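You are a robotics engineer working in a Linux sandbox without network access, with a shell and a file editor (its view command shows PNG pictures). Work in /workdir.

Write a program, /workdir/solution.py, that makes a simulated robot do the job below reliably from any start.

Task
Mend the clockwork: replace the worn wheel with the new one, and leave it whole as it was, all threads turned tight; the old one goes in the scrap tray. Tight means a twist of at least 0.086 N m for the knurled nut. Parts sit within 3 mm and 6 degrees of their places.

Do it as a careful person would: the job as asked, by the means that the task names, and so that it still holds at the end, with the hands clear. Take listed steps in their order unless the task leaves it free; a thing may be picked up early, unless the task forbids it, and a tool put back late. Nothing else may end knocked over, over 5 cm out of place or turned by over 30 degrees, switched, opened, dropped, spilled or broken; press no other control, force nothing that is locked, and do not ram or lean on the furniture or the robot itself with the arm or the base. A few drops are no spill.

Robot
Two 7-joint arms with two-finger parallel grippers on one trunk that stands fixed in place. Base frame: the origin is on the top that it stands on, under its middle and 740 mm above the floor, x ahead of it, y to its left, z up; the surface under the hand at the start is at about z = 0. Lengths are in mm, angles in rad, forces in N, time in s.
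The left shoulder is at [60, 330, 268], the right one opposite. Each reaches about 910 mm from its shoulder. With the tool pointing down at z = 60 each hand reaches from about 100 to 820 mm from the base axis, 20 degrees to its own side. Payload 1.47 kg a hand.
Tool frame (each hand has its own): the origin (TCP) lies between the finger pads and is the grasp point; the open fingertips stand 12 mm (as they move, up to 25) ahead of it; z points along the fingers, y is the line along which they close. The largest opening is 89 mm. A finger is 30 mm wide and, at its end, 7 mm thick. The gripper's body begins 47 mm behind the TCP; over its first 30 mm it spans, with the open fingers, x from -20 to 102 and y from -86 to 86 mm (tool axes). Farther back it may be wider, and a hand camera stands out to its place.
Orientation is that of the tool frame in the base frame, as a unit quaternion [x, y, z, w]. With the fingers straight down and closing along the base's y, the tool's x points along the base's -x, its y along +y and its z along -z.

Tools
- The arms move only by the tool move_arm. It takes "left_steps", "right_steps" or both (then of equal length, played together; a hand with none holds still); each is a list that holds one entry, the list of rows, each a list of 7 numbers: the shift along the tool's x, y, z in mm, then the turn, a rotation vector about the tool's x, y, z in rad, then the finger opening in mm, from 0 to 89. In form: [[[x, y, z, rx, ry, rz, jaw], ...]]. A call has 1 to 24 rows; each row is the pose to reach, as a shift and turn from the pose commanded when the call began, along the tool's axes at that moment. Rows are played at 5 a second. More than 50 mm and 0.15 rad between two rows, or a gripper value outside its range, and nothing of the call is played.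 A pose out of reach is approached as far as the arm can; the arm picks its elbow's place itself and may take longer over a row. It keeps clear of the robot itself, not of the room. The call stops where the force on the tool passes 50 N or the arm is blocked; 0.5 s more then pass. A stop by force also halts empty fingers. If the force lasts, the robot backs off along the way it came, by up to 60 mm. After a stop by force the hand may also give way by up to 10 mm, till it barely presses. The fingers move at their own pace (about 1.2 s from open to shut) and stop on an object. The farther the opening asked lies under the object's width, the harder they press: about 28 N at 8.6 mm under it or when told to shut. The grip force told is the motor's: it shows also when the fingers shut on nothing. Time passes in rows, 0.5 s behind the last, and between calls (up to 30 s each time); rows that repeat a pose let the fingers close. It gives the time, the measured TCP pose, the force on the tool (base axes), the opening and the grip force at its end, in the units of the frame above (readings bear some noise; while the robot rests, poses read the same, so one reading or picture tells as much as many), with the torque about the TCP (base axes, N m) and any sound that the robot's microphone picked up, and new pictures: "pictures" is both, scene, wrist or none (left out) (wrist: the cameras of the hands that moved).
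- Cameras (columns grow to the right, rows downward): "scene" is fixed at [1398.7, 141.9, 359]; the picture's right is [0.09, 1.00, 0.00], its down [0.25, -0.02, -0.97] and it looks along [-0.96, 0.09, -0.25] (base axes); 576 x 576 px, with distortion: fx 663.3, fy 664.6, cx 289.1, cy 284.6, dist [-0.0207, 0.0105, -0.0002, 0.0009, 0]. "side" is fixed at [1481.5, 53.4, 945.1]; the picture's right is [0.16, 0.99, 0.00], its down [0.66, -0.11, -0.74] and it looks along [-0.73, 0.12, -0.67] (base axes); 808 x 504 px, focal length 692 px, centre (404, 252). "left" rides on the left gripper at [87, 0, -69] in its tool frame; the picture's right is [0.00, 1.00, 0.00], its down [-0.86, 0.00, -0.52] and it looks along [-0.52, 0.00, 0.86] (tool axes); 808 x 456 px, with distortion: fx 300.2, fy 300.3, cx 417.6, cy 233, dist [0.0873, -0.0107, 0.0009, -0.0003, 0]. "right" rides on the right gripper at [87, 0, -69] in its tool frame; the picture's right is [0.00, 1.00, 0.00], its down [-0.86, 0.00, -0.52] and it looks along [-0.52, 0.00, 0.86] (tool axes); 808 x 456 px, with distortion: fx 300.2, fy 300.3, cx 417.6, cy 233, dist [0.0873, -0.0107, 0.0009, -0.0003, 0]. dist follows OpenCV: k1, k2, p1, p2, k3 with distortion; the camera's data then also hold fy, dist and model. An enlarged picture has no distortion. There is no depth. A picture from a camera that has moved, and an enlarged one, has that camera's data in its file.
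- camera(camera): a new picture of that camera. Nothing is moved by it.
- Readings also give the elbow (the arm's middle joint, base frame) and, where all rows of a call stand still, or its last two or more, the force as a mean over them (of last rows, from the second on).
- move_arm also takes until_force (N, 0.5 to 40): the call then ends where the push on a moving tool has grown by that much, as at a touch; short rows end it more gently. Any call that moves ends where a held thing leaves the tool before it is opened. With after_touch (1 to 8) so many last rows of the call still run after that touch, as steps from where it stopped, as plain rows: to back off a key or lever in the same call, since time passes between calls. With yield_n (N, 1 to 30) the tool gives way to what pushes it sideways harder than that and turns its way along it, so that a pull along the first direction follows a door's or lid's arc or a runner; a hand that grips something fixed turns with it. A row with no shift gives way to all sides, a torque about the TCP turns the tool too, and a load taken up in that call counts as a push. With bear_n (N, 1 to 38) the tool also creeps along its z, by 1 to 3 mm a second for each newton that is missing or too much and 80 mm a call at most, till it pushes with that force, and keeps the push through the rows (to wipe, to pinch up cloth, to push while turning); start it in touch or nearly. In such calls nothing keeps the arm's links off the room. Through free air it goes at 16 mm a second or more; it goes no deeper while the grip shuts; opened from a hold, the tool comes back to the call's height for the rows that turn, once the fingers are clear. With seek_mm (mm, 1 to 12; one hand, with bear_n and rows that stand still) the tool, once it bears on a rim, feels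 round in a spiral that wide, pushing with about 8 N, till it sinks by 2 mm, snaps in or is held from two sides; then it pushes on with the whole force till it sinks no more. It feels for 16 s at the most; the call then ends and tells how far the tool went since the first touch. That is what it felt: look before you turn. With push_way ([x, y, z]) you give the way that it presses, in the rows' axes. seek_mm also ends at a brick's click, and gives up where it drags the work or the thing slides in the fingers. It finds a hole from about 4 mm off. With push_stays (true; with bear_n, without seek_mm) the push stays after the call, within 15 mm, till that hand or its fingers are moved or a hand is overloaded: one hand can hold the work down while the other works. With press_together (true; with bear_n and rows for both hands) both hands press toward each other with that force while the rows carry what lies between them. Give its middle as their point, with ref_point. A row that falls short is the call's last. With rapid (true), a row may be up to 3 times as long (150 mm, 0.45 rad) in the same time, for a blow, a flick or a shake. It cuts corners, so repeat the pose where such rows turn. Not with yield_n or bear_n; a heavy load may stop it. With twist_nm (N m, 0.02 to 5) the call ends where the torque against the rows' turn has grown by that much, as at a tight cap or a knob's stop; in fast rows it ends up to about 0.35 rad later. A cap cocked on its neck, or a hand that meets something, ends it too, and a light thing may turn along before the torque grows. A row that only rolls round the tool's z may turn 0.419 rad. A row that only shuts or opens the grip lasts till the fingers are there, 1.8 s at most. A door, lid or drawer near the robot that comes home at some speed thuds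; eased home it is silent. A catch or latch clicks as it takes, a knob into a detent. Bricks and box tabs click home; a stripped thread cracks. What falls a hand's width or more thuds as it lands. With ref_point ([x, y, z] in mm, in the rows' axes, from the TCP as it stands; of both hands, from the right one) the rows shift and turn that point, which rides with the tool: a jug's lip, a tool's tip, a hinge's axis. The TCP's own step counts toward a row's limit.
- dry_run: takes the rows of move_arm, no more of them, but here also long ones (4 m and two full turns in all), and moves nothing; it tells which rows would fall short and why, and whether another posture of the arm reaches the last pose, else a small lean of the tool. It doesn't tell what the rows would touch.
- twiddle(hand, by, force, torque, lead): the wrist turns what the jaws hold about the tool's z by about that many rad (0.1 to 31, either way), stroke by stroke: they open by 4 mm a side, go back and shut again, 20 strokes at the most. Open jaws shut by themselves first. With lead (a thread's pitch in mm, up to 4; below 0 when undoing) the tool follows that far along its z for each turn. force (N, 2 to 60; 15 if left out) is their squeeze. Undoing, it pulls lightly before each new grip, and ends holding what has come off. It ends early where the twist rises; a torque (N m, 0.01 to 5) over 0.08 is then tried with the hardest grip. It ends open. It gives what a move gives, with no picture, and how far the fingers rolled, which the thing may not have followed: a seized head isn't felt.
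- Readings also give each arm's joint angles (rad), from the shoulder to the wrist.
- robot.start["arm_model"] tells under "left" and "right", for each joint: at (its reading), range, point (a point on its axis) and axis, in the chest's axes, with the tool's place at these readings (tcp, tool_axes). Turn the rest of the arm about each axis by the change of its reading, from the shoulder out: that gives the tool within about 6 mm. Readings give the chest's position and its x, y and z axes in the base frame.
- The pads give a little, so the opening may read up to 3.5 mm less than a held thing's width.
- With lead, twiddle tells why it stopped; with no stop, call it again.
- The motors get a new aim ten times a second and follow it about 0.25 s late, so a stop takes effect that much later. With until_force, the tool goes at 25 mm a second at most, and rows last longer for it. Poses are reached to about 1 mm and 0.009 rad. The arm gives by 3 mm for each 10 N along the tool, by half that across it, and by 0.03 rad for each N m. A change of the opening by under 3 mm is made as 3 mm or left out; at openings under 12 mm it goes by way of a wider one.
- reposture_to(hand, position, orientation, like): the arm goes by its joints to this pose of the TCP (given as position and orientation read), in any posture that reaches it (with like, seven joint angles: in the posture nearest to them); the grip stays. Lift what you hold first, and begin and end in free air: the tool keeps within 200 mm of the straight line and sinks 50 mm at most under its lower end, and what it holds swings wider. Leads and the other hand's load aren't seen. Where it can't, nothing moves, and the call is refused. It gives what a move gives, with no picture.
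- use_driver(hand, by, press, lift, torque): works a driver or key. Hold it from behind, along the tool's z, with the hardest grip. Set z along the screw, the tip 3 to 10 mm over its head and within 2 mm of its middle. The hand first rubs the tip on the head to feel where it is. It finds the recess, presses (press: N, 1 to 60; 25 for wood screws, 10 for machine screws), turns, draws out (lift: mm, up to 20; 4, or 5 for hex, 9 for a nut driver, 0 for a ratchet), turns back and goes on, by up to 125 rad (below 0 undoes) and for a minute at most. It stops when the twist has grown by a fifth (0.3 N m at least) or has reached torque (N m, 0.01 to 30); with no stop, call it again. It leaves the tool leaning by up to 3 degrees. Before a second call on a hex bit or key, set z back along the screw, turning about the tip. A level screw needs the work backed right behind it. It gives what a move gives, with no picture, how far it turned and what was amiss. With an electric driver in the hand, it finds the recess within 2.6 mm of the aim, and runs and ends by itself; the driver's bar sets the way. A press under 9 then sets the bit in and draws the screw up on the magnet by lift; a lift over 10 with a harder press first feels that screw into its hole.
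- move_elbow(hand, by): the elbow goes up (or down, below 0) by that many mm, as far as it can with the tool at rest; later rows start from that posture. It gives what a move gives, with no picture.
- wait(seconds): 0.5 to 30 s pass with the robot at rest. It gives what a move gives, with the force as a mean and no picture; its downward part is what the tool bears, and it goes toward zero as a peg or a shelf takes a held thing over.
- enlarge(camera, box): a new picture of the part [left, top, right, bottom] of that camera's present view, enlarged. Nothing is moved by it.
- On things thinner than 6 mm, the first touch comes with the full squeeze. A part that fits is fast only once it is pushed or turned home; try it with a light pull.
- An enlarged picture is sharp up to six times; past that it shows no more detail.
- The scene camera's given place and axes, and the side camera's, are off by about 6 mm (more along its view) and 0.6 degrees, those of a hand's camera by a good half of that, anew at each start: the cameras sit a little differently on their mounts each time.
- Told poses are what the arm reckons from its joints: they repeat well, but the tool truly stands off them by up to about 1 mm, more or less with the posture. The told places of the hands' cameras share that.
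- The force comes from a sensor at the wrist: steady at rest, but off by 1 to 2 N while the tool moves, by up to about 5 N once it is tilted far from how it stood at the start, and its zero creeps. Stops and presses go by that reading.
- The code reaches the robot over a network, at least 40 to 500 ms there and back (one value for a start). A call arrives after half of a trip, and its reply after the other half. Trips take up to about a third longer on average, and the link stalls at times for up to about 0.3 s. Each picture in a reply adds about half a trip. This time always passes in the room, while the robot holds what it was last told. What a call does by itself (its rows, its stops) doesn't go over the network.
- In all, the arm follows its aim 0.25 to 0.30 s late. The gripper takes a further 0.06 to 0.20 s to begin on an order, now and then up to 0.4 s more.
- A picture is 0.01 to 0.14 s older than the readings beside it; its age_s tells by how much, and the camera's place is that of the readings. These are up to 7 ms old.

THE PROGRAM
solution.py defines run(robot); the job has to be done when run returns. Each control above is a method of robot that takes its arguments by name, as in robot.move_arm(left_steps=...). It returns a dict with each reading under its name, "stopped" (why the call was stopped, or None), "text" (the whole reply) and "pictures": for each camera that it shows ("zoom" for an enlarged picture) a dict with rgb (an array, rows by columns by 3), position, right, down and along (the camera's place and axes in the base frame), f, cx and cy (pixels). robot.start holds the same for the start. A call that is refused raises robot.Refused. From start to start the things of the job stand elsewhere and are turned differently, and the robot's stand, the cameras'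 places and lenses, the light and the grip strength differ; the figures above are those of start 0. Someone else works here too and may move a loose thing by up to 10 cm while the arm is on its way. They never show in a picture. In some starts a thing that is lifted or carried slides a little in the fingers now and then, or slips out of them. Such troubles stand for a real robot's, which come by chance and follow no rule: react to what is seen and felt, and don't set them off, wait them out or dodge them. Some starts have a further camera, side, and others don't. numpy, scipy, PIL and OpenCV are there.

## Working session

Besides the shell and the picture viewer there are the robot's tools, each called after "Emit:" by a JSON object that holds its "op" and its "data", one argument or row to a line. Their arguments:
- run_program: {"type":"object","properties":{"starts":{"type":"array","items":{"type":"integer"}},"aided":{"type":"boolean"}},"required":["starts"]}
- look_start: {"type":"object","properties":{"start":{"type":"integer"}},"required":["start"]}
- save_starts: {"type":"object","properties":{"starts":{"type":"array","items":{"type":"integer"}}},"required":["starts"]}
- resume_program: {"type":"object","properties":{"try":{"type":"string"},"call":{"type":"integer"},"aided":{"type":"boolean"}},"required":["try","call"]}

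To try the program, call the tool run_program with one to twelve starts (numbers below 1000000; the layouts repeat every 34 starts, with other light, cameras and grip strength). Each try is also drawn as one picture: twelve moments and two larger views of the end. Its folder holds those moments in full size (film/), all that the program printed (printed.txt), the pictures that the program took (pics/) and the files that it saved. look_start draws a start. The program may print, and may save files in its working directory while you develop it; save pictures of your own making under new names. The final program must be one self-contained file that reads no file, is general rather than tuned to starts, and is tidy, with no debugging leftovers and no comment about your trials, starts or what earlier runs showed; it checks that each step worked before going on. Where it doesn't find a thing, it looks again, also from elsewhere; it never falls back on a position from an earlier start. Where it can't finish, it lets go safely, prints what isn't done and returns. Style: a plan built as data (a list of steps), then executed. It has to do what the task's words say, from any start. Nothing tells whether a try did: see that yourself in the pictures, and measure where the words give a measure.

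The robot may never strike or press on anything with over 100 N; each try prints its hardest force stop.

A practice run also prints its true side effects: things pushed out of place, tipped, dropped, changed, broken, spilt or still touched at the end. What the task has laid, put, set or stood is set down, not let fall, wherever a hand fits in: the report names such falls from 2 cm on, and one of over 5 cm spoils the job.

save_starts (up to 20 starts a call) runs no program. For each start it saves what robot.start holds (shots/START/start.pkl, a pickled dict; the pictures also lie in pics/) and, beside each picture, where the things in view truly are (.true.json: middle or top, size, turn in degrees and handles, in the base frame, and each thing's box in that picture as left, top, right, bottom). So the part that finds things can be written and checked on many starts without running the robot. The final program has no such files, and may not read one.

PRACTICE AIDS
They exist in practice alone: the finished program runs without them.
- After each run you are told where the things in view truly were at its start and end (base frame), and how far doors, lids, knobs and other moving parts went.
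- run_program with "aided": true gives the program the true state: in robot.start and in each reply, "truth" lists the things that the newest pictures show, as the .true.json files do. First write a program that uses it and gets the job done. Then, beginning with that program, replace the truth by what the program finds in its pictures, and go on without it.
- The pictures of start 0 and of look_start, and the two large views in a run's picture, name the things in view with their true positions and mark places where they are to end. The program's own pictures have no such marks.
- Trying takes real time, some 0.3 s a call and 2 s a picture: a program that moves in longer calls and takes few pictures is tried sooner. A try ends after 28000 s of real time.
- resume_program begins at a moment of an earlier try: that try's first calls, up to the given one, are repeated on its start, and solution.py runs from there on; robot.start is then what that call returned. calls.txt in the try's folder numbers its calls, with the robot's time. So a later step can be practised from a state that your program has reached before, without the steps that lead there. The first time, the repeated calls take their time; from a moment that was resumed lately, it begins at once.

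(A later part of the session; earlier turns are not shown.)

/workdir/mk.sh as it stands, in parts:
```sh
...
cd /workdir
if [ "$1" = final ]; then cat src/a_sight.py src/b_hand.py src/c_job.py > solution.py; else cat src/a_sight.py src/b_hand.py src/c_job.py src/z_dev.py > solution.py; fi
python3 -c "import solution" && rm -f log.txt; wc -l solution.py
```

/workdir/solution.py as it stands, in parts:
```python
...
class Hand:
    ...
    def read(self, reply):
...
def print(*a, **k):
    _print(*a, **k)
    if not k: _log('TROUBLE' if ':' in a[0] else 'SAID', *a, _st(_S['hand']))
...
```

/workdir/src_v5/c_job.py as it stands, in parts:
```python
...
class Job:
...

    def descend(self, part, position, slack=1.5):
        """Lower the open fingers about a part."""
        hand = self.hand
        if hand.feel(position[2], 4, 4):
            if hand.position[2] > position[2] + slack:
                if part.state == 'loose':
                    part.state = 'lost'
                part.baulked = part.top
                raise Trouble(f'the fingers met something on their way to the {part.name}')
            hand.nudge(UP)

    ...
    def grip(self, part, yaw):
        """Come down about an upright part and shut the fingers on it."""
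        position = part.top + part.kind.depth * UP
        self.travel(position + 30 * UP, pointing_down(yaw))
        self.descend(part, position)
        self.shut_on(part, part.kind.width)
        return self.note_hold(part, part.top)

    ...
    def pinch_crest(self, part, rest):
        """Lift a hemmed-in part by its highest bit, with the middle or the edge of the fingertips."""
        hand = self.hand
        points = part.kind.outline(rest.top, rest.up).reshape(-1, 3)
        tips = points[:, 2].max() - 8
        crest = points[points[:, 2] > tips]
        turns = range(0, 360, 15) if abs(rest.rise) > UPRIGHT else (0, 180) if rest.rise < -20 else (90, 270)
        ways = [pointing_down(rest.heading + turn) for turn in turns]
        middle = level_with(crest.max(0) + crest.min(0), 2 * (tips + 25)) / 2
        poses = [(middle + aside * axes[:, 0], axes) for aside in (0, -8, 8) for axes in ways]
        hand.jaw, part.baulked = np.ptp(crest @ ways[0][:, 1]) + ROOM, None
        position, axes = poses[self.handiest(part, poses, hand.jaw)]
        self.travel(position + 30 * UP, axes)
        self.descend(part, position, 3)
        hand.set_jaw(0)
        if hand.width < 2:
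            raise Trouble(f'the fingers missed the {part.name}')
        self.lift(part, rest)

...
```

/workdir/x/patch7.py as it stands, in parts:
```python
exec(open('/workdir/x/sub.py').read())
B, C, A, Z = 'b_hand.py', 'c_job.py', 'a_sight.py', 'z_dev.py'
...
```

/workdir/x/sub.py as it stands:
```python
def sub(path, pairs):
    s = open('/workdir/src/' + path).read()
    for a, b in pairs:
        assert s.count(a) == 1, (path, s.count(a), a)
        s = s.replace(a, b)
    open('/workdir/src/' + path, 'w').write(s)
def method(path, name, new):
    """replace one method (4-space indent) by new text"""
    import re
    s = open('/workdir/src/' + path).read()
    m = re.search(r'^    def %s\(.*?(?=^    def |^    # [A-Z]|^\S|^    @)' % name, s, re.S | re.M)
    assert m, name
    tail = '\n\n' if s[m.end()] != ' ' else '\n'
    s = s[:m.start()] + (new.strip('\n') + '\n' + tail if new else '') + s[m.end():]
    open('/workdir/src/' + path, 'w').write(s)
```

```bash
cd /workdir && python3 - <<'E'
exec(open('/workdir/x/sub.py').read())
sub('c_job.py',[("def descend(self, part, position, slack=1.5):\n        \"\"\"Lower the open fingers about a part.\"\"\"",
"def descend(self, part, position, slack=3.5):\n        \"\"\"Lower the open fingers about a part. They may stop short by the slack.\"\"\""),
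("self.descend(part, position, 3)\n","self.descend(part, position)\n")])
E
./mk.sh final; awk 'length>108 {print FILENAME": "FNR": "length}' src/[abc]*.py; python3 -m pyflakes solution.py 2>&1 | head; python3 - <<'E'
import re,ast
s=open('/workdir/solution.py').read(); t=ast.parse(s)
names=set()
for n in ast.walk(t):
    if isinstance(n,(ast.FunctionDef,ast.ClassDef)): names.add(n.name)
    if isinstance(n,ast.Name) and n.id.isupper(): names.add(n.id)
    if isinstance(n,ast.Attribute) and isinstance(n.ctx,ast.Store): names.add(n.attr)
print([n for n in names if len(re.findall(r'\b'+n+r'\b',s))<2])
E
grep -n "def look_round" -A112 src/c_job.py
```

```text
1490 solution.py
src/a_sight.py: 377: 109
src/a_sight.py: 393: 116
src/a_sight.py: 412: 110
src/a_sight.py: 530: 110
src/b_hand.py: 61: 114
src/b_hand.py: 87: 110
src/b_hand.py: 120: 109
src/b_hand.py: 125: 113
src/b_hand.py: 128: 110
src/c_job.py: 69: 111
src/c_job.py: 433: 109
src/c_job.py: 553: 109
src/c_job.py: 605: 111
python3.13: No module named pyflakes
[]
398:    def look_round(self, part):
399-        """How a part rests, as seen from one side after another. None if it isn't there."""
400-        self.hand.jaw = 2 * (part.kind.radius + ROOM)
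401-        for turn in islice(self.sides, 3):
402-            position, axes = level_with(part.top, 150), pointing_down(self.clock.yaw + turn)
403-            if self.hand.posture(position, axes) is not None:
404-                self.travel(position, axes)
405-                rest = self.sight_rest(part, part.top - part.kind.waist * UP)
406-                if rest:
407-                    return rest
408-        return None
409-
410-    def stand_up(self, part):
411-        """Have a round part stand upright in the open, a grip at a time. False if it isn't there."""
412-        for _ in range(6):
413-            rest = self.look_round(part)
414-            if not rest:
415-                return False
416-            part.top = level_with(rest.waist, self.ground.level(rest.waist) + part.kind.height)
417-            if part.baulked is not None and apart(part.baulked, part.top) < 10:
418-                self.pinch_crest(part, rest)
419-                self.set_down_in_open(pointing_down(self.clock.yaw - 90))
420-            elif rest.rise > UPRIGHT:
421-                return True
422-            else:
423-                self.grip_waist(part, rest)
424-                self.set_down_in_open(self.raising_axes())
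425-        return False
426-
427-    def pinch_crest(self, part, rest):
428-        """Lift a hemmed-in part by its highest bit, with the middle or the edge of the fingertips."""
429-        hand = self.hand
430-        points = part.kind.outline(rest.top, rest.up).reshape(-1, 3)
431-        tips = points[:, 2].max() - 8
432-        crest = points[points[:, 2] > tips]
433-        turns = range(0, 360, 15) if abs(rest.rise) > UPRIGHT else (0, 180) if rest.rise < -20 else (90, 270)
434-        ways = [pointing_down(rest.heading + turn) for turn in turns]
435-        middle = level_with(crest.max(0) + crest.min(0), 2 * (tips + 25)) / 2
436-        poses = [(middle + aside * axes[:, 0], axes) for aside in (0, -8, 8) for axes in ways]
437-        hand.jaw, part.baulked = np.ptp(crest @ ways[0][:, 1]) + ROOM, None
438-        position, axes = poses[self.handiest(part, poses, hand.jaw)]
439-        self.travel(position + 30 * UP, axes)
440-        self.descend(part, position)
441-        hand.set_jaw(0)
442-        if hand.width < 2:
443-            raise Trouble(f'the fingers missed the {part.name}')
444-        self.lift(part, rest)
445-
446-    def lift(self, part, rest):
447-        hand = self.hand
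448-        self.carry(Hold(part, (rest.top - hand.position) @ hand.axes, rest.up @ hand.axes, hand.width))
449-        hand.move(hand.aim + HEADROOM * UP, step=5)
450-
451-    def grip_waist(self, part, rest):
452-        """Lift a lying part by its widest section. It may roll, so it is watched to the last."""
453-        hand, kind = self.hand, part.kind
454-        waist = np.array([min(kind.radius - 21, 0), 0, 17])
455-        ways = [pointing_down(rest.heading + turn) for turn in (0, 180)]
456-        axes = ways[self.handiest(part, [(rest.waist - way @ waist, way) for way in ways], hand.jaw)]
457-        self.travel(rest.waist - axes @ waist + 50 * UP, axes)
458-        for height in (35, 0):
459-            rest = self.sight_rest(part, rest.waist, rest) or rest
460-            axes = turn_about(UP, np.clip(wrap(rest.heading - bearing(axes[:, 0]), 180), -15, 15)) @ axes
461-            position = rest.waist - axes @ waist
462-            position[2] = max(position[2], self.ground.level(position) + 28)
463-            hand.play(hand.line(position + height * UP, axes, 15))
464-            if height:
465-                self.descend(part, position, 6)
466-        self.shut_on(part, 2 * kind.radius)
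467-        self.lift(part, rest)
468-
469-    def raising_axes(self):
470-        """The tool's axes that raise the held part's top as far as the hand can tilt.
471-
472-        The hand tilts only with its camera's side up. A part that is held the
473-        other way round stays as it is, to be set down for a better grip. A wheel
474-        on its head is just tipped onto its rim, since it wanders after a fall.
475-        """
476-        hold = self.hold
477-        if hold.up[0] < -0.25:
478-            return pointing_down(self.clock.yaw)
479-        tilt = np.degrees(np.arccos(-hold.up[2]))
480-        tilt = 33 if tilt > 160 and hold.part.kind is not NUT else min(tilt, MOST_TILT)
481-        return pointing_down(self.clock.yaw - 180) @ turn_about((0, 1, 0), tilt)
482-
483-    def set_down_in_open(self, axes):
484-        spots = self.ground.free_spots(np.array([55, 55]), 0, self.hand.shoulder)
485-        spots.sort(key=lambda spot: apart(spot, self.clock.at(*OPEN_TABLE, 0)))
486-        spot, _ = self.pick_spot([(spot, axes) for spot in spots])
487-        upright = pointing_down(bearing(axes[:, 0]))
488-        self.travel(self.resting_place(spot, upright) + 20 * UP, upright)
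489-        self.lower(spot, axes)
490-        self.release('lost', 2 * ROOM)
491-
492-    # Threads
493-
494-    def regrip(self, part, centre, yaw):
495-        """Let go of a nut, roll the wrist to this yaw and grip it again."""
496-        hand = self.hand
497-        wide, axes = part.kind.width + ROOM, pointing_down(yaw)
498-        rows = [(hand.aim, hand.aim_axes, wide), (centre, hand.aim_axes, wide)]
499-        rows += [(centre, rolled, wide) for _, rolled, _ in hand.line(centre, axes, 40, 0.38)]
500-        hand.play(rows + [(centre, axes, part.kind.width - ROOM)])
501-        if abs(hand.width - part.kind.width) > 3:
502-            raise Trouble(f'the {part.name} is not between the fingers')
503-
504-    def roll(self, angle, rise, **options):
505-        """Turn the gripped nut. Returns whether the turn was stopped, and a better guess of its axis."""
506-        hand = self.hand
507-        centre = hand.aim + rise * UP
508-        stopped = hand.play(hand.line(centre, turn_about(UP, angle) @ hand.aim_axes, 40, 0.38), **options)
509-        return bool(stopped), centre + np.clip(0.08 * level_with(hand.force, 0), -0.4, 0.4)
510-
```

```bash
cd /workdir && cat mk.sh && wc -l src/* solution.py && cat src/a_sight.py
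```

```text
#!/bin/bash
cd /workdir
if [ "$1" = final ]; then cat src/a_sight.py src/b_hand.py src/c_job.py > solution.py; else cat src/a_sight.py src/b_hand.py src/c_job.py src/z_dev.py > solution.py; fi
python3 -c "import solution" && rm -f log.txt; wc -l solution.py
   609 src/a_sight.py
   170 src/b_hand.py
   711 src/c_job.py
   105 src/z_dev.py
  1490 solution.py
  3085 total
"""Mend the clockwork: swap its worn wheel for the new one, with the left hand.

Lengths are in mm and angles in degrees. Places on the work are given in the
clockwork's frame: u runs along its bridge, v across it and away from the free
side of the board, z up from the table.
"""
from contextlib import suppress
from dataclasses import dataclass, replace
from itertools import cycle, islice

import cv2
import numpy as np
from scipy.optimize import least_squares, minimize
from scipy.spatial.transform import Rotation

UP = np.array([0.0, 0.0, 1.0])

# The things on the table: half sizes and heights.
BOARD, BOARD_RIM, BOARD_TOP = np.array([220.0, 130.0]), 5.0, 12.0
BOARD_GREEN = np.array([76.0, 100.0, 80.0])
PLINTH = np.array([115.0, 50.0])
PLATE, PLATE_CORNER, PLATE_TOP = np.array([106.0, 40.0]), 12.0, 36.0
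TRAY, TRAY_RIM, TRAY_FLOOR = np.array([55.0, 50.0]), 34.0, 4.0
JEWELS, JEWEL_TOP = np.array([-45.0, -15.0, 15.0, 45.0]), 90.5
LEAFLET_FOOT = 92.0  # the leaflet leans back from no nearer than this v
TALLEST = 62.0  # no loose thing stands higher
PITCH, COLLAR = 0.8, 8.0  # a nut's thread, and the radius of the collar that it stands on


@dataclass(frozen=True)
class Kind:
    """The make of a part. It is handled by the middle of its top."""
    drums: tuple  # its round sections: radius, and the depths of both faces under the top
    seat: float  # height of its top in the clockwork
    entry: float  # height of the tip of the pin that it goes over
    width: float  # between the pads
    depth: float  # of its top beyond the TCP, when held
    rings: tuple = ()  # radii of the round edges on its top
    colour: str = 'brass'
    stretch: float = 0.0  # how far it runs on to both sides, if it is long
    turns: tuple = (0,)  # the ways that it may be set aside

    @property
    def height(self):
        return self.drums[-1][-1]

    @property
    def radius(self):
        return max(self.drums)[0]

    @property
    def half(self):
        return np.array([self.radius + self.stretch, self.radius])

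    @property
    def waist(self):
        """Depth of the middle of its widest section."""
        return np.mean(max(self.drums)[1:])

    def outline(self, top, up):
        """Points round both edges of each section, with its top here and its axis this way."""
        across = np.linalg.svd(up[None])[2][1:]
        angles = np.radians(np.arange(0, 360, 15))
        circle = np.c_[np.cos(angles), np.sin(angles)] @ across
        return np.array([[top - depth * up + radius * circle for depth in depths]
                         for radius, *depths in self.drums])


NUT = Kind(((12, 0, 12.5), (COLLAR, 12.5, 16)), 106, 97, 23.5, 12.5, (2.8,), 'grey')
WHEEL = Kind(((6.5, 0, 12), (22.5, 12, 16), (7.5, 16, 41)), 77, 84.5, 12.8, 14.5, (3.0, 6.1))
WORN = replace(WHEEL, colour='rust')
ESCAPE = Kind(((6.5, 0, 12), (18.5, 12, 16), (7.5, 16, 48)), 84, 84.5, 12.8, 14.5, (3.0, 6.1))
BRIDGE = Kind(((10, 0, 11),), 90, 97, 20, 18, stretch=94, turns=(0, -90))


@dataclass
class Pin:
    """A part's place in the clockwork, as (u, v). Both are measured anew when it is taken off."""
    seen: tuple  # where its top shows from above
    held: tuple = None  # where its top shows between the fingers


@dataclass
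class Part:
    name: str
    kind: Kind
    pin: Pin
    state: str = 'seated'  # or 'held', 'loose', 'lost', 'scrapped'
    top: np.ndarray = None  # where it last stood when loose
    yaw: float = 0.0
    baulked: np.ndarray = None  # where the fingers could not get round it


@dataclass
class Hold:
    """A part between the fingers: its top and its axis in the tool's frame, and the opening."""
    part: Part
    top: np.ndarray
    up: np.ndarray
    width: float

    def outline(self, axes):
        """Points round the part, from the TCP, with the tool turned this way."""
        kind = self.part.kind
        along = np.linspace(-kind.stretch, kind.stretch, int(kind.stretch / 10) + 1)[:, None] * axes[:, 0]
        return (kind.outline(axes @ self.top, axes @ self.up)[..., None, :] + along).reshape(-1, 3)


# ---------------------------------------------------------------- geometry

def turn_about(axis, degrees):
    return Rotation.from_rotvec(np.radians(degrees) * np.asarray(axis, float)).as_matrix()


def pointing_down(yaw):
    """The tool's axes with the fingers down and the camera's side towards yaw."""
    return turn_about(UP, yaw) @ np.diag([1.0, -1.0, -1.0])


def bearing(vector):
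    return np.degrees(np.arctan2(vector[1], vector[0]))


def wrap(angle, period=360.0):
    return (angle + period / 2) % period - period / 2


def level_with(point, z):
    return np.array([point[0], point[1], z])


def apart(a, b):
    """The distance of two points, seen from above."""
    return float(np.hypot(a[0] - b[0], a[1] - b[1]))


class Frame:
    """A level frame on the table, its u axis along yaw."""

    def __init__(self, origin, yaw=0.0):
        self.origin, self.yaw, self.axes = level_with(origin, 0.0), yaw, turn_about(UP, yaw)

    def at(self, u, v, z):
        return self.origin + np.stack(np.broadcast_arrays(u, v, z), -1) @ self.axes.T

    def of(self, points):
        return (points - self.origin) @ self.axes

    def beyond(self, points, half):
        """How far points lie outside a rectangle about the origin; below 0 inside."""
        return (np.abs(self.of(points)[..., :2]) - half).max(-1)


@dataclass
class Block:
    """The room that a thing takes, from the table up."""
    frame: Frame
    half: np.ndarray
    top: float

    def under(self, points, margin):
        return self.frame.beyond(points, self.half) < margin

    def covers(self, points):
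        return self.under(points, 3) & (points[..., 2] < self.top + 3)

    def in_line(self, eye, points):
        """Which of the lines from the eye through these points meet the block."""
        start, corner = self.frame.of(eye), np.r_[self.half, self.top] + 3
        rays = self.frame.of(points) - start + 1e-9
        near, far = np.sort([(corner * side - start) / rays for side in ((-1, -1, 0), 1)], axis=0)
        return np.maximum(near.max(-1), 0) < far.min(-1)


@dataclass
class Rest:
    """How a loose part rests: the middle of its widest section, and the way that its top faces."""
    kind: Kind
    waist: np.ndarray
    heading: float
    rise: float  # 90 when it stands upright

    @property
    def up(self):
        return turn_about(UP, self.heading) @ turn_about((0, -1, 0), self.rise)[:, 0]

    @property
    def top(self):
        return self.waist + self.kind.waist * self.up


def hand_shape(opening):
    """Points on the fingertips, knuckles, body and wrist, in the tool's frame."""
    boxes = [((-20, 102), (-86, 86), (-47, -47)), ((-55, -35), (-16, 16), (-117, -80)),
             ((-40, -40), (-45, 45), (-200, -77)), ((-45, -45), (-120, 120), (-290, -200))]
    for side in (-1, 1):
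        boxes += [((-15, 15), side * (opening / 2 + np.array([0, 12])), (25, 25)),
                  ((-15, 15), side * (opening / 2 + np.array([12, 30])), (-15, -15))]
    grids = [np.meshgrid(*[np.linspace(*ends, int(np.ptp(ends) / 8) + 1) for ends in box]) for box in boxes]
    return np.vstack([np.reshape(grid, (3, -1)).T for grid in grids])


# ------------------------------------------------------------------- sight

class View:
    """A picture with its camera, corrected for the camera's mount and colour cast."""

    def __init__(self, picture, mount=np.zeros(6), gains=np.ones(3)):
        self.picture = picture
        self.rgb = (picture['rgb'] * gains).astype(np.float32)
        self.lens = np.array([[picture['f'], 0, picture['cx']],
                              [0, picture.get('fy', picture['f']), picture['cy']], [0, 0, 1.0]])
        self.dist = np.array(picture.get('dist', np.zeros(5)), float)
        self.remount(mount)

    def remount(self, mount):
        told = np.column_stack([self.picture[axis] for axis in ('right', 'down', 'along')])
        self.eye = self.picture['position'] + told @ mount[:3]
        self.axes = told @ Rotation.from_rotvec(mount[3:]).as_matrix()
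        return self

    def pixels(self, points):
        local = (points - self.eye) @ self.axes
        x, y = np.moveaxis(local[..., :2] / np.maximum(local[..., 2:], 1e-3), -1, 0)
        x, y = np.clip(x, -1.6, 1.6), np.clip(y, -1.2, 1.2)
        k1, k2, p1, p2, k3 = self.dist
        rr = x * x + y * y
        gain = 1 + rr * (k1 + rr * (k2 + rr * k3))
        bent = np.stack([x * gain + 2 * p1 * x * y + p2 * (rr + 2 * x * x),
                         y * gain + 2 * p2 * x * y + p1 * (rr + 2 * y * y)], -1)
        return bent * np.diag(self.lens)[:2] + self.lens[:2, 2]

    def on_plane(self, pixels, z):
        flat = cv2.undistortPoints(np.reshape(pixels, (-1, 1, 2)).astype(float), self.lens, self.dist)
        rays = np.c_[flat.reshape(-1, 2), np.ones(len(flat))] @ self.axes.T
        return self.eye + rays * ((z - self.eye[2]) / rays[:, 2:])

    def taken_by(self, blocks, points):
        """At which of these points the picture may show one of the blocks instead."""
        return np.any([block.in_line(self.eye, points) for block in blocks], axis=0)

    def sample(self, points):
        where = self.pixels(points).astype(np.float32)
        return Colours(cv2.remap(self.rgb, where[..., 0], where[..., 1], cv2.INTER_LINEAR))


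@dataclass
class Sighting:
    top: np.ndarray
    yaw: float
    eye: np.ndarray

    @property
    def slant(self):
        """The step along the line of sight that rises by a millimetre."""
        return (self.eye - self.top) / (self.eye[2] - self.top[2])


class Colours:
    """What the pixels of a picture are made of, going by their hue."""

    def __init__(self, rgb):
        self.rgb = rgb
        red, green, blue = np.moveaxis(cv2.GaussianBlur(rgb, (0, 0), 0.8), -1, 0)
        total = red + green + blue + 20
        self.seen = rgb.sum(-1) > 0
        self.light = (red + green + blue) / 3
        self.yellowness = (red + green - 2 * blue) / total
        self.redness = (red - green) / total
        self.purpleness = (red + blue - 2 * green) / total
        self.green = (self.redness < -0.025) & (self.purpleness < -0.075)
        self.crimson = self.purpleness > 0.13
        self.brass = (self.yellowness > 0.43) & (self.purpleness < 0.03)
        self.rust = (self.yellowness > 0.28) & (self.redness > 0.14) & (self.purpleness < 0.12)
        self.glare = green > 225
        self.wood = (np.abs(self.yellowness - 0.32) < 0.11) & (np.abs(self.redness - 0.08) < 0.07)
        self.grey = self.seen & (np.abs(self.yellowness) < 0.13) & (np.abs(self.purpleness) < 0.06)


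class Chart:
    """A picture redrawn from above, as if all that it shows lay at the height z."""

    def __init__(self, view, frame, z, half, res):
        self.frame, self.res = frame, res
        u, v = np.meshgrid(*[np.arange(-int(h / res), int(h / res) + 1) * res for h in half])
        self.points = frame.at(u, v, float(z))
        self.colours = view.sample(self.points)

    def grid(self, radius):
        steps = np.arange(-int(radius / self.res) - 1, int(radius / self.res) + 2) * self.res
        return np.meshgrid(steps, steps)

    def match(self, values, kernel):
        return cv2.filter2D(values.astype(np.float32), -1, kernel.astype(np.float32),
                            borderType=cv2.BORDER_CONSTANT)

    def peak(self, score):
        row, column = np.unravel_index(score.argmax(), score.shape)
        near = np.s_[max(row - 3, 0):row + 4, max(column - 3, 0):column + 4]
        weight = np.maximum(score[near] - score.max() + 0.15 * abs(score.max()), 0) + 1e-9
        return (self.points[near] * weight[..., None]).sum((0, 1)) / weight.sum(), float(score.max())

    def find_box(self, evidence, half, band, turns):
        """The rectangle with most evidence just inside its outline and least just outside."""
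        u, v = self.grid(np.hypot(*(half + band)))
        grid, found = np.dstack([u, v, 0 * u]), []
        for turn in turns:
            beyond = Frame((0, 0), turn).beyond(grid, half)
            kernel = -np.sign(beyond) * (np.abs(beyond) < band)
            centre, score = self.peak(self.match(evidence, kernel / np.abs(kernel).sum()))
            found.append((Frame(centre, self.frame.yaw + turn), score))
        return max(found, key=lambda box: box[1])


def green_points(view):
    """Points of the table's reach, at the board's height, that are seen as green."""
    chart = Chart(view, Frame((550, 150)), BOARD_TOP, (500, 550), 2.0)
    green = cv2.morphologyEx(chart.colours.green.astype(np.uint8), cv2.MORPH_OPEN, np.ones((5, 5)))
    return chart.points[green > 0]


def find_board(view):
    points = green_points(view)
    if len(points) < 5000:
        return None
    centre, size, turn = cv2.minAreaRect(points[:, :2].astype(np.float32))
    if size[0] < size[1]:
        size, turn = size[::-1], turn + 90
    fits = np.abs(np.array(size) / 2 - (BOARD - BOARD_RIM)).max() < 12
    return Frame(centre, turn) if fits else None


def board_gains(view):
    """The colour gains that give the board its known green."""
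    gains = BOARD_GREEN / np.median(view.sample(green_points(view)[::20, None]).rgb[:, 0], axis=0)
    return gains / gains.mean()


def find_plate(view, board):
    """The clockwork's frame, roughly, from its brass plate anywhere on the board."""
    chart = Chart(view, board, PLATE_TOP, BOARD + 80, 2.0)
    evidence = chart.colours.brass * 1.0 - chart.colours.grey
    plate, score = chart.find_box(evidence, PLATE, 5, np.arange(-45, 45, 1.5))
    if score < 0.25:
        return None
    return plate if plate.of(board.origin)[1] < 0 else Frame(plate.origin, plate.yaw + 180)


def plate_outline():
    """Points along the plate's rounded outline, and the way out at each."""
    straight = PLATE - PLATE_CORNER
    corners = straight * [[1, 1], [-1, 1], [-1, -1], [1, -1]]
    cores, turns = [], []
    for side, corner in enumerate(corners):
        count = 90 if side % 2 == 0 else 55
        cores += [corner] * 18 + list(np.linspace(corner, corners[(side + 1) % 4], count))
        turns += list(90 * side + np.linspace(0, 90, 18)) + [90 * side + 90] * count
    normal = np.c_[np.cos(np.radians(turns)), np.sin(np.radians(turns))]
    return cores + PLATE_CORNER * normal, normal


def fit_plate(view, clock):
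    """The clockwork's frame, exactly, from the plate's edges near where they should be."""
    outline, normal = plate_outline()
    offsets = np.arange(-9, 9.01, 0.2)
    for reach in (6.0, 2.0):
        probes = outline[:, None] + offsets[:, None] * normal[:, None]
        colours = view.sample(clock.at(probes[..., 0], probes[..., 1], PLATE_TOP))
        warmth = colours.rgb[..., 0] - colours.rgb[..., 2]
        found = []
        for index, (line, yellow) in enumerate(zip(warmth, colours.yellowness)):
            edge = (yellow[:-24] > 0.38) & (np.abs(yellow[24:]) < 0.15) & colours.seen[index, 24:]
            edge &= np.abs(offsets[12:-12]) < reach
            if edge.any():
                at = int(np.median(np.flatnonzero(edge)))
                part = line[at:at + 25]
                brass = np.clip((part - part[-4:].mean()) / max(part[:4].mean() - part[-4:].mean(), 1), 0, 1)
                found.append((index, offsets[at] + 0.2 * (brass.sum() - 0.5)))
        if len(found) < 40:
            return None
        index, offset = np.array(found).T
        at, way = outline[index.astype(int)], normal[index.astype(int)]
        model = np.c_[way, (at[:, 0] * way[:, 1] - at[:, 1] * way[:, 0]) / 100]
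        fit = least_squares(lambda x: model @ x - offset, np.zeros(3), loss='cauchy', f_scale=0.4)
        clock = Frame(clock.at(fit.x[0], fit.x[1], 0.0), clock.yaw + np.degrees(fit.x[2] / 100))
    agreeing = model[np.abs(fit.fun) < 0.7]
    return clock if np.linalg.eigvalsh(agreeing.T @ agreeing).min() > 6 else None


def find_tray(view, near, reach):
    chart = Chart(view, Frame(near), TRAY_RIM, (reach + 80, reach + 80), 2.5)
    colours = chart.colours
    tray, score = chart.find_box(colours.crimson * 1.0 - (colours.green | colours.wood), TRAY, 16, range(0, 180, 5))
    return tray if score > 0.35 else None


def find_jewels(view, near, yaw, reach):
    """The pixels of the bridge's jewels and their places along it; an inner one may be hidden."""
    crimson = Colours(view.rgb).crimson.astype(np.uint8)
    dots = []
    for contour in cv2.findContours(crimson, cv2.RETR_EXTERNAL, cv2.CHAIN_APPROX_NONE)[0]:
        hull = cv2.convexHull(contour)
        centre, radius = cv2.minEnclosingCircle(view.on_plane(hull, near[2])[:, :2].astype(np.float32))
        moments = cv2.moments(hull)
        if 1.2 < radius < 5.5 and moments['m00'] >= 1 and apart(centre, near) < reach + JEWELS[-1]:
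            dots.append((moments['m10'] / moments['m00'], moments['m01'] / moments['m00']))
    if len(dots) < 3:
        return None
    points = view.on_plane(np.array(dots), near[2])
    for first in points:
        for last in points:
            if abs(apart(first, last) - np.ptp(JEWELS)) < 12 and abs(wrap(bearing(last - first) - yaw)) <= 90:
                gaps = np.linalg.norm(np.linspace(first, last, 4)[:, None] - points, axis=2)
                shown = gaps.min(1) < 2.5
                if shown.sum() >= 3:
                    return np.array(dots)[gaps.argmin(1)][shown], JEWELS[shown]
    return None


def find_rings(view, near, radii, reach):
    """The centre of concentric level edges of these radii, and how well they show (up to 1)."""
    chart = Chart(view, Frame(near), near[2], (reach + max(radii) + 1,) * 2, 0.2)
    shade = cv2.GaussianBlur(np.log(chart.colours.rgb + 25), (0, 0), 1.0)
    along_v, along_u = np.gradient(shade, axis=(0, 1))
    slope = along_u + 1j * along_v
    edges = (slope ** 2).sum(-1) / ((np.abs(slope) ** 2).sum(-1) + 0.06 ** 2)
    u, v = chart.grid(max(radii) + 0.6)
    rings = [np.exp(-0.5 * ((np.hypot(u, v) - radius) / chart.res) ** 2) for radius in radii]
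    kernel = np.mean([ring / ring.sum() for ring in rings], axis=0) * np.exp(2j * np.arctan2(v, u))
    return chart.peak(chart.match(edges.real, kernel.real) + chart.match(edges.imag, kernel.imag))


def fit_mount(sightings, clock):
    """The camera's true seat on the hand, from the jewels as seen in several views."""
    def misfit(x):
        bridge = Frame(x[6:8], x[8])
        gaps = [view.remount(x[:6]).on_plane(pixels, JEWEL_TOP) - bridge.at(along, 0.0, JEWEL_TOP)
                for view, pixels, along in sightings]
        return np.r_[np.vstack(gaps).ravel(), x[:3] / 30, x[3:6] / 0.05]

    fit = least_squares(misfit, np.r_[np.zeros(6), clock.origin[:2], clock.yaw], x_scale='jac')
    return (fit.x[:6], Frame(fit.x[6:8], fit.x[8])) if np.abs(fit.fun).max() < 1.0 else None


class Silhouette:
    """Finds how a round part rests, by fitting its outline to the colours of a picture."""
    GRAIN = 0.7  # mm to a pixel
    RIM = 5.3  # the width of a wheel's rim
    BLANK, BODY, PINION, FRINGE = (0, 0, 0), (255, 0, 0), (0, 255, 0), (0, 0, 255)

    def __init__(self, view, kind, near, level, fingers, others):
        self.view, self.kind, self.near, self.level = view, kind, near, level
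        self.scale = np.linalg.norm(near - view.eye) / view.lens[0, 0] / self.GRAIN
        colours = Colours(cv2.resize(view.rgb, None, fx=self.scale, fy=self.scale,
                                     interpolation=cv2.INTER_AREA))
        own = getattr(colours, kind.colour) * 1.0
        bare = (colours.green | colours.wood | colours.crimson) * (1 - own)
        body = own - 0.7 * bare - 0.3 * (1 - own)
        pinion = colours.grey - 0.3 * bare - 0.5 * own
        self.evidence = np.dstack([body, pinion, -own]).astype(np.float32)
        self.evidence[colours.glare] = 1, 1, -1
        pixels = np.dstack(np.indices(own.shape)[::-1]) / self.scale
        shared = view.taken_by(others, view.on_plane(pixels, level)).reshape(own.shape)
        self.trust = np.where(shared, 0.3, 1).astype(np.float32)
        for finger in fingers:
            self.paint(self.trust, finger, 0)
        self.evidence *= self.trust[..., None]

    def resting(self, x, y, heading, rise):
        rest = Rest(self.kind, np.array([x, y, 0.0]), heading, rise)
        rest.waist[2] = self.level - self.kind.outline(rest.top, rest.up)[..., 2].min()
        return rest

    def paint(self, layers, points, colour):
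        pixels = (self.view.pixels(points.reshape(-1, 3)) + 0.5) * self.scale - 0.5
        cv2.fillConvexPoly(layers, cv2.convexHull((16 * pixels).astype(np.int32)), colour, cv2.LINE_AA, 4)
        return layers

    def draw(self, rest):
        """Three layers: where its body should show, its pinion, and a fringe free of its colour."""
        sections = self.kind.outline(rest.top, rest.up)
        spokes = sections - sections.mean(2, keepdims=True)
        spokes /= np.linalg.norm(spokes, axis=-1, keepdims=True)
        layers = np.zeros(self.evidence.shape, np.uint8)
        for section in sections + 4 * spokes:
            self.paint(layers, section, self.FRINGE)
        from_below = (self.view.eye - rest.top) @ rest.up < 0
        for index in sorted(range(len(sections)), reverse=not from_below):
            section, behind = sections[index], layers * np.uint8([1, 1, 0])
            self.paint(layers, section, self.PINION if index == 2 else self.BODY)
            if self.kind is NUT:  # a lying nut's faces only mirror the ground
                self.paint(layers, section[int(from_below)], self.BLANK)
            elif index == 1:
                inside = (section - self.RIM * spokes[1]).mean(0)
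                gap = self.paint(np.zeros(layers.shape[:2], np.uint8), inside, 255) > 127
                layers[gap] = behind[gap]
        return layers.astype(np.float32) / 255

    def misfit(self, guess):
        return -(self.draw(self.resting(*guess)) * self.evidence).sum()

    def slide(self, heading, rise, reach):
        """Where the part fits best if it is turned this way."""
        rest, pad = self.resting(*self.near[:2], heading, rise), int(reach / self.GRAIN)
        layers = self.draw(rest)
        x, y, width, height = cv2.boundingRect(layers.any(-1).astype(np.uint8))
        padded = np.pad(self.evidence, ((pad, pad), (pad, pad), (0, 0)))
        match = cv2.matchTemplate(padded[y:y + height + 2 * pad, x:x + width + 2 * pad],
                                  layers[y:y + height, x:x + width], cv2.TM_CCORR)
        shift = (np.array(cv2.minMaxLoc(match)[3]) - pad) / self.scale
        place = self.view.on_plane(self.view.pixels(rest.waist) + shift, rest.waist[2])[0]
        return np.r_[place[:2], heading, rise]

    def standing_nut(self):
        """The rest of a nut whose hole faces up; None if there is none."""
        near = level_with(self.near, self.level + NUT.height)
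        top, score = find_rings(self.view, near, NUT.rings, 20)
        if score < 0.7:
            return None
        upside_down = find_rings(self.view, top, (COLLAR,), 1)[1] > 0.35
        return self.resting(*top[:2], 0, -90 if upside_down else 90)

    def fit(self, like=None):
        """The part's rest, turned much like the one given or any way; None if it isn't there."""
        if self.kind is NUT and not (like and like.rise == 0):
            standing = self.standing_nut()
            if standing:
                return standing
        rises = (0,) if self.kind is NUT else (85, 25, -50, -85)
        ways = [(heading, rise) for rise in rises for heading in range(0, 360, 30 if abs(rise) < 80 else 360)]
        ways, reach = ([(like.heading, like.rise)], 20) if like else (ways, 35)
        guesses = sorted((self.slide(*way, reach) for way in ways), key=self.misfit)[:3]
        steps = np.vstack([np.zeros(4), np.diag([2, 2, 12, 0 if self.kind is NUT else 10])])
        best = min((minimize(self.misfit, guess, method='Nelder-Mead',
                             options={'initial_simplex': guess + steps, 'xatol': 0.3, 'fatol': 1})
                    for guess in guesses), key=lambda fit: fit.fun)
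        rest = self.resting(*best.x)
        if -best.fun <= (self.draw(rest)[..., :2].sum(-1) * (0.15 + 0.2 * self.trust)).sum():
            return None
        return replace(rest, heading=bearing(rest.up), rise=np.degrees(np.arcsin(rest.up[2])))


class Ground:
    """The table about the clockwork, as one wide picture shows it."""
    EXTENT = (420, 180)

    def __init__(self, view, board, clock):
        self.view, self.board, self.clock = view, board, clock
        self.frame = Frame(clock.at(-110, -85, 0), clock.yaw)
        self.low = Chart(view, self.frame, BOARD_TOP / 2, self.EXTENT, 2.0)
        low, high = self.low.colours, Chart(view, self.frame, TRAY_RIM, self.EXTENT, 2.0).colours
        edge = board.beyond(self.low.points, BOARD)
        table = (edge > 4) & low.wood
        table &= low.light > 0.45 * np.median(low.light[table])
        bare = (table | (edge < -BOARD_RIM) & low.green) & ~high.brass & ~high.crimson
        self.cluttered = cv2.morphologyEx((~bare).astype(np.uint8), cv2.MORPH_OPEN, np.ones((2, 2)))
        self.cluttered[clock.beyond(self.low.points, PLINTH) < 2] = 1

    def level(self, point):
        return BOARD_TOP if self.board.beyond(point, BOARD) < 4 else 0.0

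    def free_spots(self, room, turn, shoulder):
        """Handy places with a bare rectangle about them, off the table's edge and the clockwork's front."""
        u, v = self.low.grid(np.hypot(*room))
        box = Frame((0, 0), turn).beyond(np.dstack([u, v, 0 * u]), room) < 0
        bare = self.low.match(1 - self.cluttered, box) > box.sum() - 0.5
        points = self.low.points[::3, ::3][bare[::3, ::3]]
        u, v, _ = self.clock.of(points).T
        reach = np.linalg.norm(points[:, :2] - shoulder[:2], axis=1)
        handy = (v > -155) & (v < 0) & ((v < -130) | (np.abs(u) > 155))
        handy &= (reach > 280) & (reach < 680) & (np.linalg.norm(points, axis=1) > 240)
        return [level_with(point, self.level(point)) for point in points[handy]]

    def strays(self, known):
        """The room taken by whatever stands about besides the known things."""
        unknown = self.cluttered * ~self.view.taken_by(known, self.low.points)
        thick = (cv2.blur(unknown * 1.0, (15, 15)) > 0.6).astype(np.uint8)
        contours = cv2.findContours(thick, cv2.RETR_EXTERNAL, cv2.CHAIN_APPROX_SIMPLE)[0]
        patches = [self.low.points[contour[:, 0, 1], contour[:, 0, 0], :2] for contour in contours]
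        boxes = [cv2.minAreaRect(patch.astype(np.float32)) for patch in patches]
        return [Block(Frame(centre, turn), np.array(size) / 2 + 12, TALLEST)
                for centre, size, turn in boxes if max(size) < 250]

    def likely_places(self, part, others):
        """The top and yaw of whatever looks like this part, the likeliest first."""
        kind = part.kind
        if kind is BRIDGE:
            near = level_with(self.board.origin, kind.height + BOARD_TOP / 2)
            jewels = find_jewels(self.view, near, part.yaw, 500)
            if jewels is None:
                return []
            first, last = self.view.on_plane(jewels[0][[0, -1]], near[2])
            middle = (first + last) / 2
            return [(level_with(middle, self.level(middle) + kind.height), bearing(last - first))]
        chart = Chart(self.view, self.frame, kind.radius + BOARD_TOP / 2, self.EXTENT, 1.0)
        radius = np.hypot(*chart.grid(kind.radius + 10))
        disc, around = radius < kind.radius, (radius > kind.radius + 4) & (radius < kind.radius + 10)
        colours = chart.colours
        evidence = np.maximum(getattr(colours, kind.colour) | colours.glare, 0.5 * colours.grey)
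        evidence[self.view.taken_by(others, chart.points)] = 0
        score = chart.match(evidence, disc / disc.sum() - 1.5 * around / around.sum())
        places = []
        while len(places) < 3:
            place, best = chart.peak(score)
            if best < 0.15:
                break
            places.append((level_with(place, self.level(place) + kind.height), self.clock.yaw))
            score[np.linalg.norm(chart.points - place, axis=-1) < 2 * kind.radius] = 0
        return places
```

```bash
cd /workdir && cat src/b_hand.py
```

```text
# ------------------------------------------------------------------ motion

SWIVEL = -0.45  # rad at the third joint: the elbow is up, and the shoulder's housing off the leaflet


class Trouble(Exception):
    """A step has gone wrong."""


class Hand:
    """One arm: its readings, the pose that it was last told, and its moves."""

    def __init__(self, robot, side):
        self.robot, self.side = robot, side
        self.read(robot.start)
        self.aim, self.aim_axes, self.jaw = self.position, self.axes, self.width
        model, chest = robot.start['arm_model'][side], np.array(robot.start['chest axes'])
        self.model_joints = np.array(model['at'])
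        self.model_pivots = robot.start['chest position'] + np.array(model['point']) @ chest
        self.model_spindles = np.array(model['axis']) @ chest
        self.model_tool = (robot.start['chest position'] + np.array(model['tcp']) @ chest,
                           (np.array(model['tool_axes']) @ chest).T)
        self.shoulder, self.ranges = self.model_pivots[0], np.array(model['range']).T

    def read(self, reply):
        self.position = np.array(reply[self.side + '_position'], float)
        self.axes = Rotation.from_quat(reply[self.side + '_orientation']).as_matrix()
        self.force = np.array(reply[self.side + '_contact_force'], float)
        self.twist = reply[self.side + '_wrist_torque'][2]
        self.width = reply[self.side + '_width']
        self.joints = reply[self.side + '_joint angles']
        return reply

    def play(self, poses, **options):
        """Go through (position, axes, opening) rows. Returns the reason of a stop, if any."""
        for first in range(0, len(poses), 24):
            rows = [[*(position - self.aim) @ self.aim_axes,
                     *Rotation.from_matrix(self.aim_axes.T @ axes).as_rotvec(), jaw]
                    for position, axes, jaw in poses[first:first + 24]]
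            steps = {self.side + '_steps': [np.array(rows).tolist()]}
            stopped = self.read(self.robot.move_arm(**steps, **options))['stopped']
            position, axes, self.jaw = poses[first:first + 24][-1]
            if not stopped:
                self.aim, self.aim_axes = position, axes
                continue
            way = position - self.aim
            if "row's line" in stopped and way.any():
                self.aim = self.aim + way * ((self.position - self.aim) @ way) / (way @ way)
            else:
                self.aim, self.aim_axes = self.position, self.axes
            if 'left the tool' in stopped:
                raise Trouble('it slipped out of the fingers')
            return stopped
        return None

    def line(self, position, axes, step, turn=0.14):
        """The rows of a straight move."""
        spin = Rotation.from_matrix(self.aim_axes.T @ axes).as_rotvec()
        count = max(int(np.ceil(max(np.linalg.norm(position - self.aim) / step, np.linalg.norm(spin) / turn))), 1)
        return [(self.aim + (position - self.aim) * share,
                 self.aim_axes @ Rotation.from_rotvec(spin * share).as_matrix(), self.jaw)
                for share in np.arange(1, count + 1) / count]

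    def sweep(self, corners, axes, step):
        """The rows of a move along a chain of points, turning the way that does not wind up the wrist."""
        run = np.r_[0, np.cumsum(np.linalg.norm(np.diff(corners, axis=0), axis=1))]
        before, after = bearing(corners[0] - self.shoulder), bearing(corners[-1] - self.shoulder)
        turn = wrap(bearing(axes[:, 0]) - after) - wrap(bearing(self.aim_axes[:, 0]) - before)
        turn += wrap(after - before)
        tilt = Rotation.from_matrix((turn_about(UP, turn) @ self.aim_axes).T @ axes)
        count = int(max(run[-1] / step, (np.radians(abs(turn)) + tilt.magnitude()) / 0.125)) + 1
        return [(np.array([np.interp(share * run[-1], run, line) for line in np.transpose(corners)]),
                 turn_about(UP, share * turn) @ self.aim_axes
                 @ Rotation.from_rotvec(share * tilt.as_rotvec()).as_matrix(), self.jaw)
                for share in np.linspace(0, 1, count + 1)]

    def move(self, position, axes=None, step=30.0):
        self.follow(self.line(position, self.aim_axes if axes is None else axes, step))

    def follow(self, rows):
        """Move through free air."""
        stopped = self.play(rows + rows[-1:])
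        if stopped or np.linalg.norm(self.position - self.aim) > 6:
            self.aim, self.aim_axes = self.position, self.axes
            raise Trouble(f'the {self.side} hand did not get where it was sent ({stopped or "out of reach"})')
        drift = Rotation.from_matrix(self.axes @ self.aim_axes.T).as_rotvec()
        self.aim = self.aim + 0.2 * (self.position - self.aim)
        self.aim_axes = Rotation.from_rotvec(0.2 * drift).as_matrix() @ self.aim_axes
        self.mind_elbow()

    def nudge(self, shift, turn=0.0):
        """Shift the aim a little, and turn it about the upright."""
        self.play([(self.aim + shift, turn_about(UP, turn) @ self.aim_axes, self.jaw)])

    def feel(self, z, step, force):
        """Go straight up or down to the height z. True if something was met on the way."""
        return bool(self.play(self.line(level_with(self.aim, z), self.aim_axes, step), until_force=force))

    def set_jaw(self, opening):
        self.play([(self.aim, self.aim_axes, opening)])

    def follow_pin(self, z, rest):
        """Slide the load along its pin to the height z, giving way sideways.

        `rest` is the force as read in free air. True if the way stays barred.
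        """
        stops = 0
        while abs(z - self.aim[2]) > 0.5 and stops < 3:
            push = level_with(self.force - rest, 0)
            if np.linalg.norm(push) > 1:
                self.nudge(np.clip(0.2 * push, -0.8, 0.8))
            stops += self.feel(self.aim[2] + np.clip(z - self.aim[2], -12, 12), 2.5, 7)
        return stops == 3

    def forward(self, joints):
        """The tool's pose at these joint angles, with each joint's pivot and axis."""
        turn, shift, pivots, spindles = np.eye(3), np.zeros(3), [], []
        for pivot, spindle, angle in zip(self.model_pivots, self.model_spindles, joints - self.model_joints):
            pivots.append(turn @ pivot + shift)
            spindles.append(turn @ spindle)
            own = Rotation.from_rotvec(spindle * angle).as_matrix()
            turn, shift = turn @ own, shift + turn @ (pivot - own @ pivot)
        return turn @ self.model_tool[0] + shift, turn @ self.model_tool[1], np.array(pivots), np.array(spindles)

    def posture(self, position, axes, like=(0, 0.2, SWIVEL, 1.4, 0, 1.2, 0)):
        """Joint angles for a pose, near to the ones given and with the same third; None if there are none."""
        joints, free = np.array(like), [0, 1, 3, 4, 5, 6]
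        for _ in range(100):
            tcp, tool, pivots, spindles = self.forward(joints)
            error = np.r_[(position - tcp) / 300, Rotation.from_matrix(axes @ tool.T).as_rotvec()]
            if np.linalg.norm(error) < 1e-3:
                spare = np.minimum(joints - self.ranges[0], self.ranges[1] - joints)
                return joints if spare.min() > 0.2 else None
            slope = np.c_[np.cross(spindles, tcp - pivots) / 300, spindles][free].T
            change = slope.T @ np.linalg.solve(slope @ slope.T + 1e-3 * np.eye(6), error)
            joints[free] += change * min(1, 0.3 / np.abs(change).max())
        return None

    def within_reach(self, position, axes):
        """The position, drawn in towards the shoulder till the arm has some reach to spare."""
        inward = level_with(self.shoulder - position, 0) / apart(self.shoulder, position)
        for step in range(0, 400, 20):
            if self.posture(position + (step - 20) * inward, axes) is not None:
                return position + step * inward
        raise Trouble('the place is out of reach')

    def fingers(self):
        """Corners that enclose each finger."""
        corners = np.array([(x, self.width / 2 + y, z) for x in (-17, 17)
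                            for y, z in ((-1, 27), (11, 27), (-1, -30), (40, -30))])
        return [self.position + corners * (1, side, 1) @ self.axes.T for side in (-1, 1)]

    def mind_elbow(self):
        """Bring the elbow back if it has strayed, in steps so small that the tool stays put."""
        while not -0.3 < self.joints[2] - SWIVEL < 0.15:
            like, astray = list(self.joints), self.joints[2] - SWIVEL
            like[2] -= np.clip(astray, -0.3, 0.3)
            joints = self.posture(self.aim, self.aim_axes, like)
            if joints is not None:
                self.reposture(self.aim, self.aim_axes, joints)
            if abs(self.joints[2] - SWIVEL) > abs(astray) - 0.05:
                return

    def reposture(self, position, axes, joints):
        """Go to a pose by the joints, ending near these angles."""
        self.read(self.robot.reposture_to(hand=self.side, position=position.tolist(), like=joints.tolist(),
                                          orientation=Rotation.from_matrix(axes).as_quat().tolist()))
        self.aim, self.aim_axes = position, axes
```

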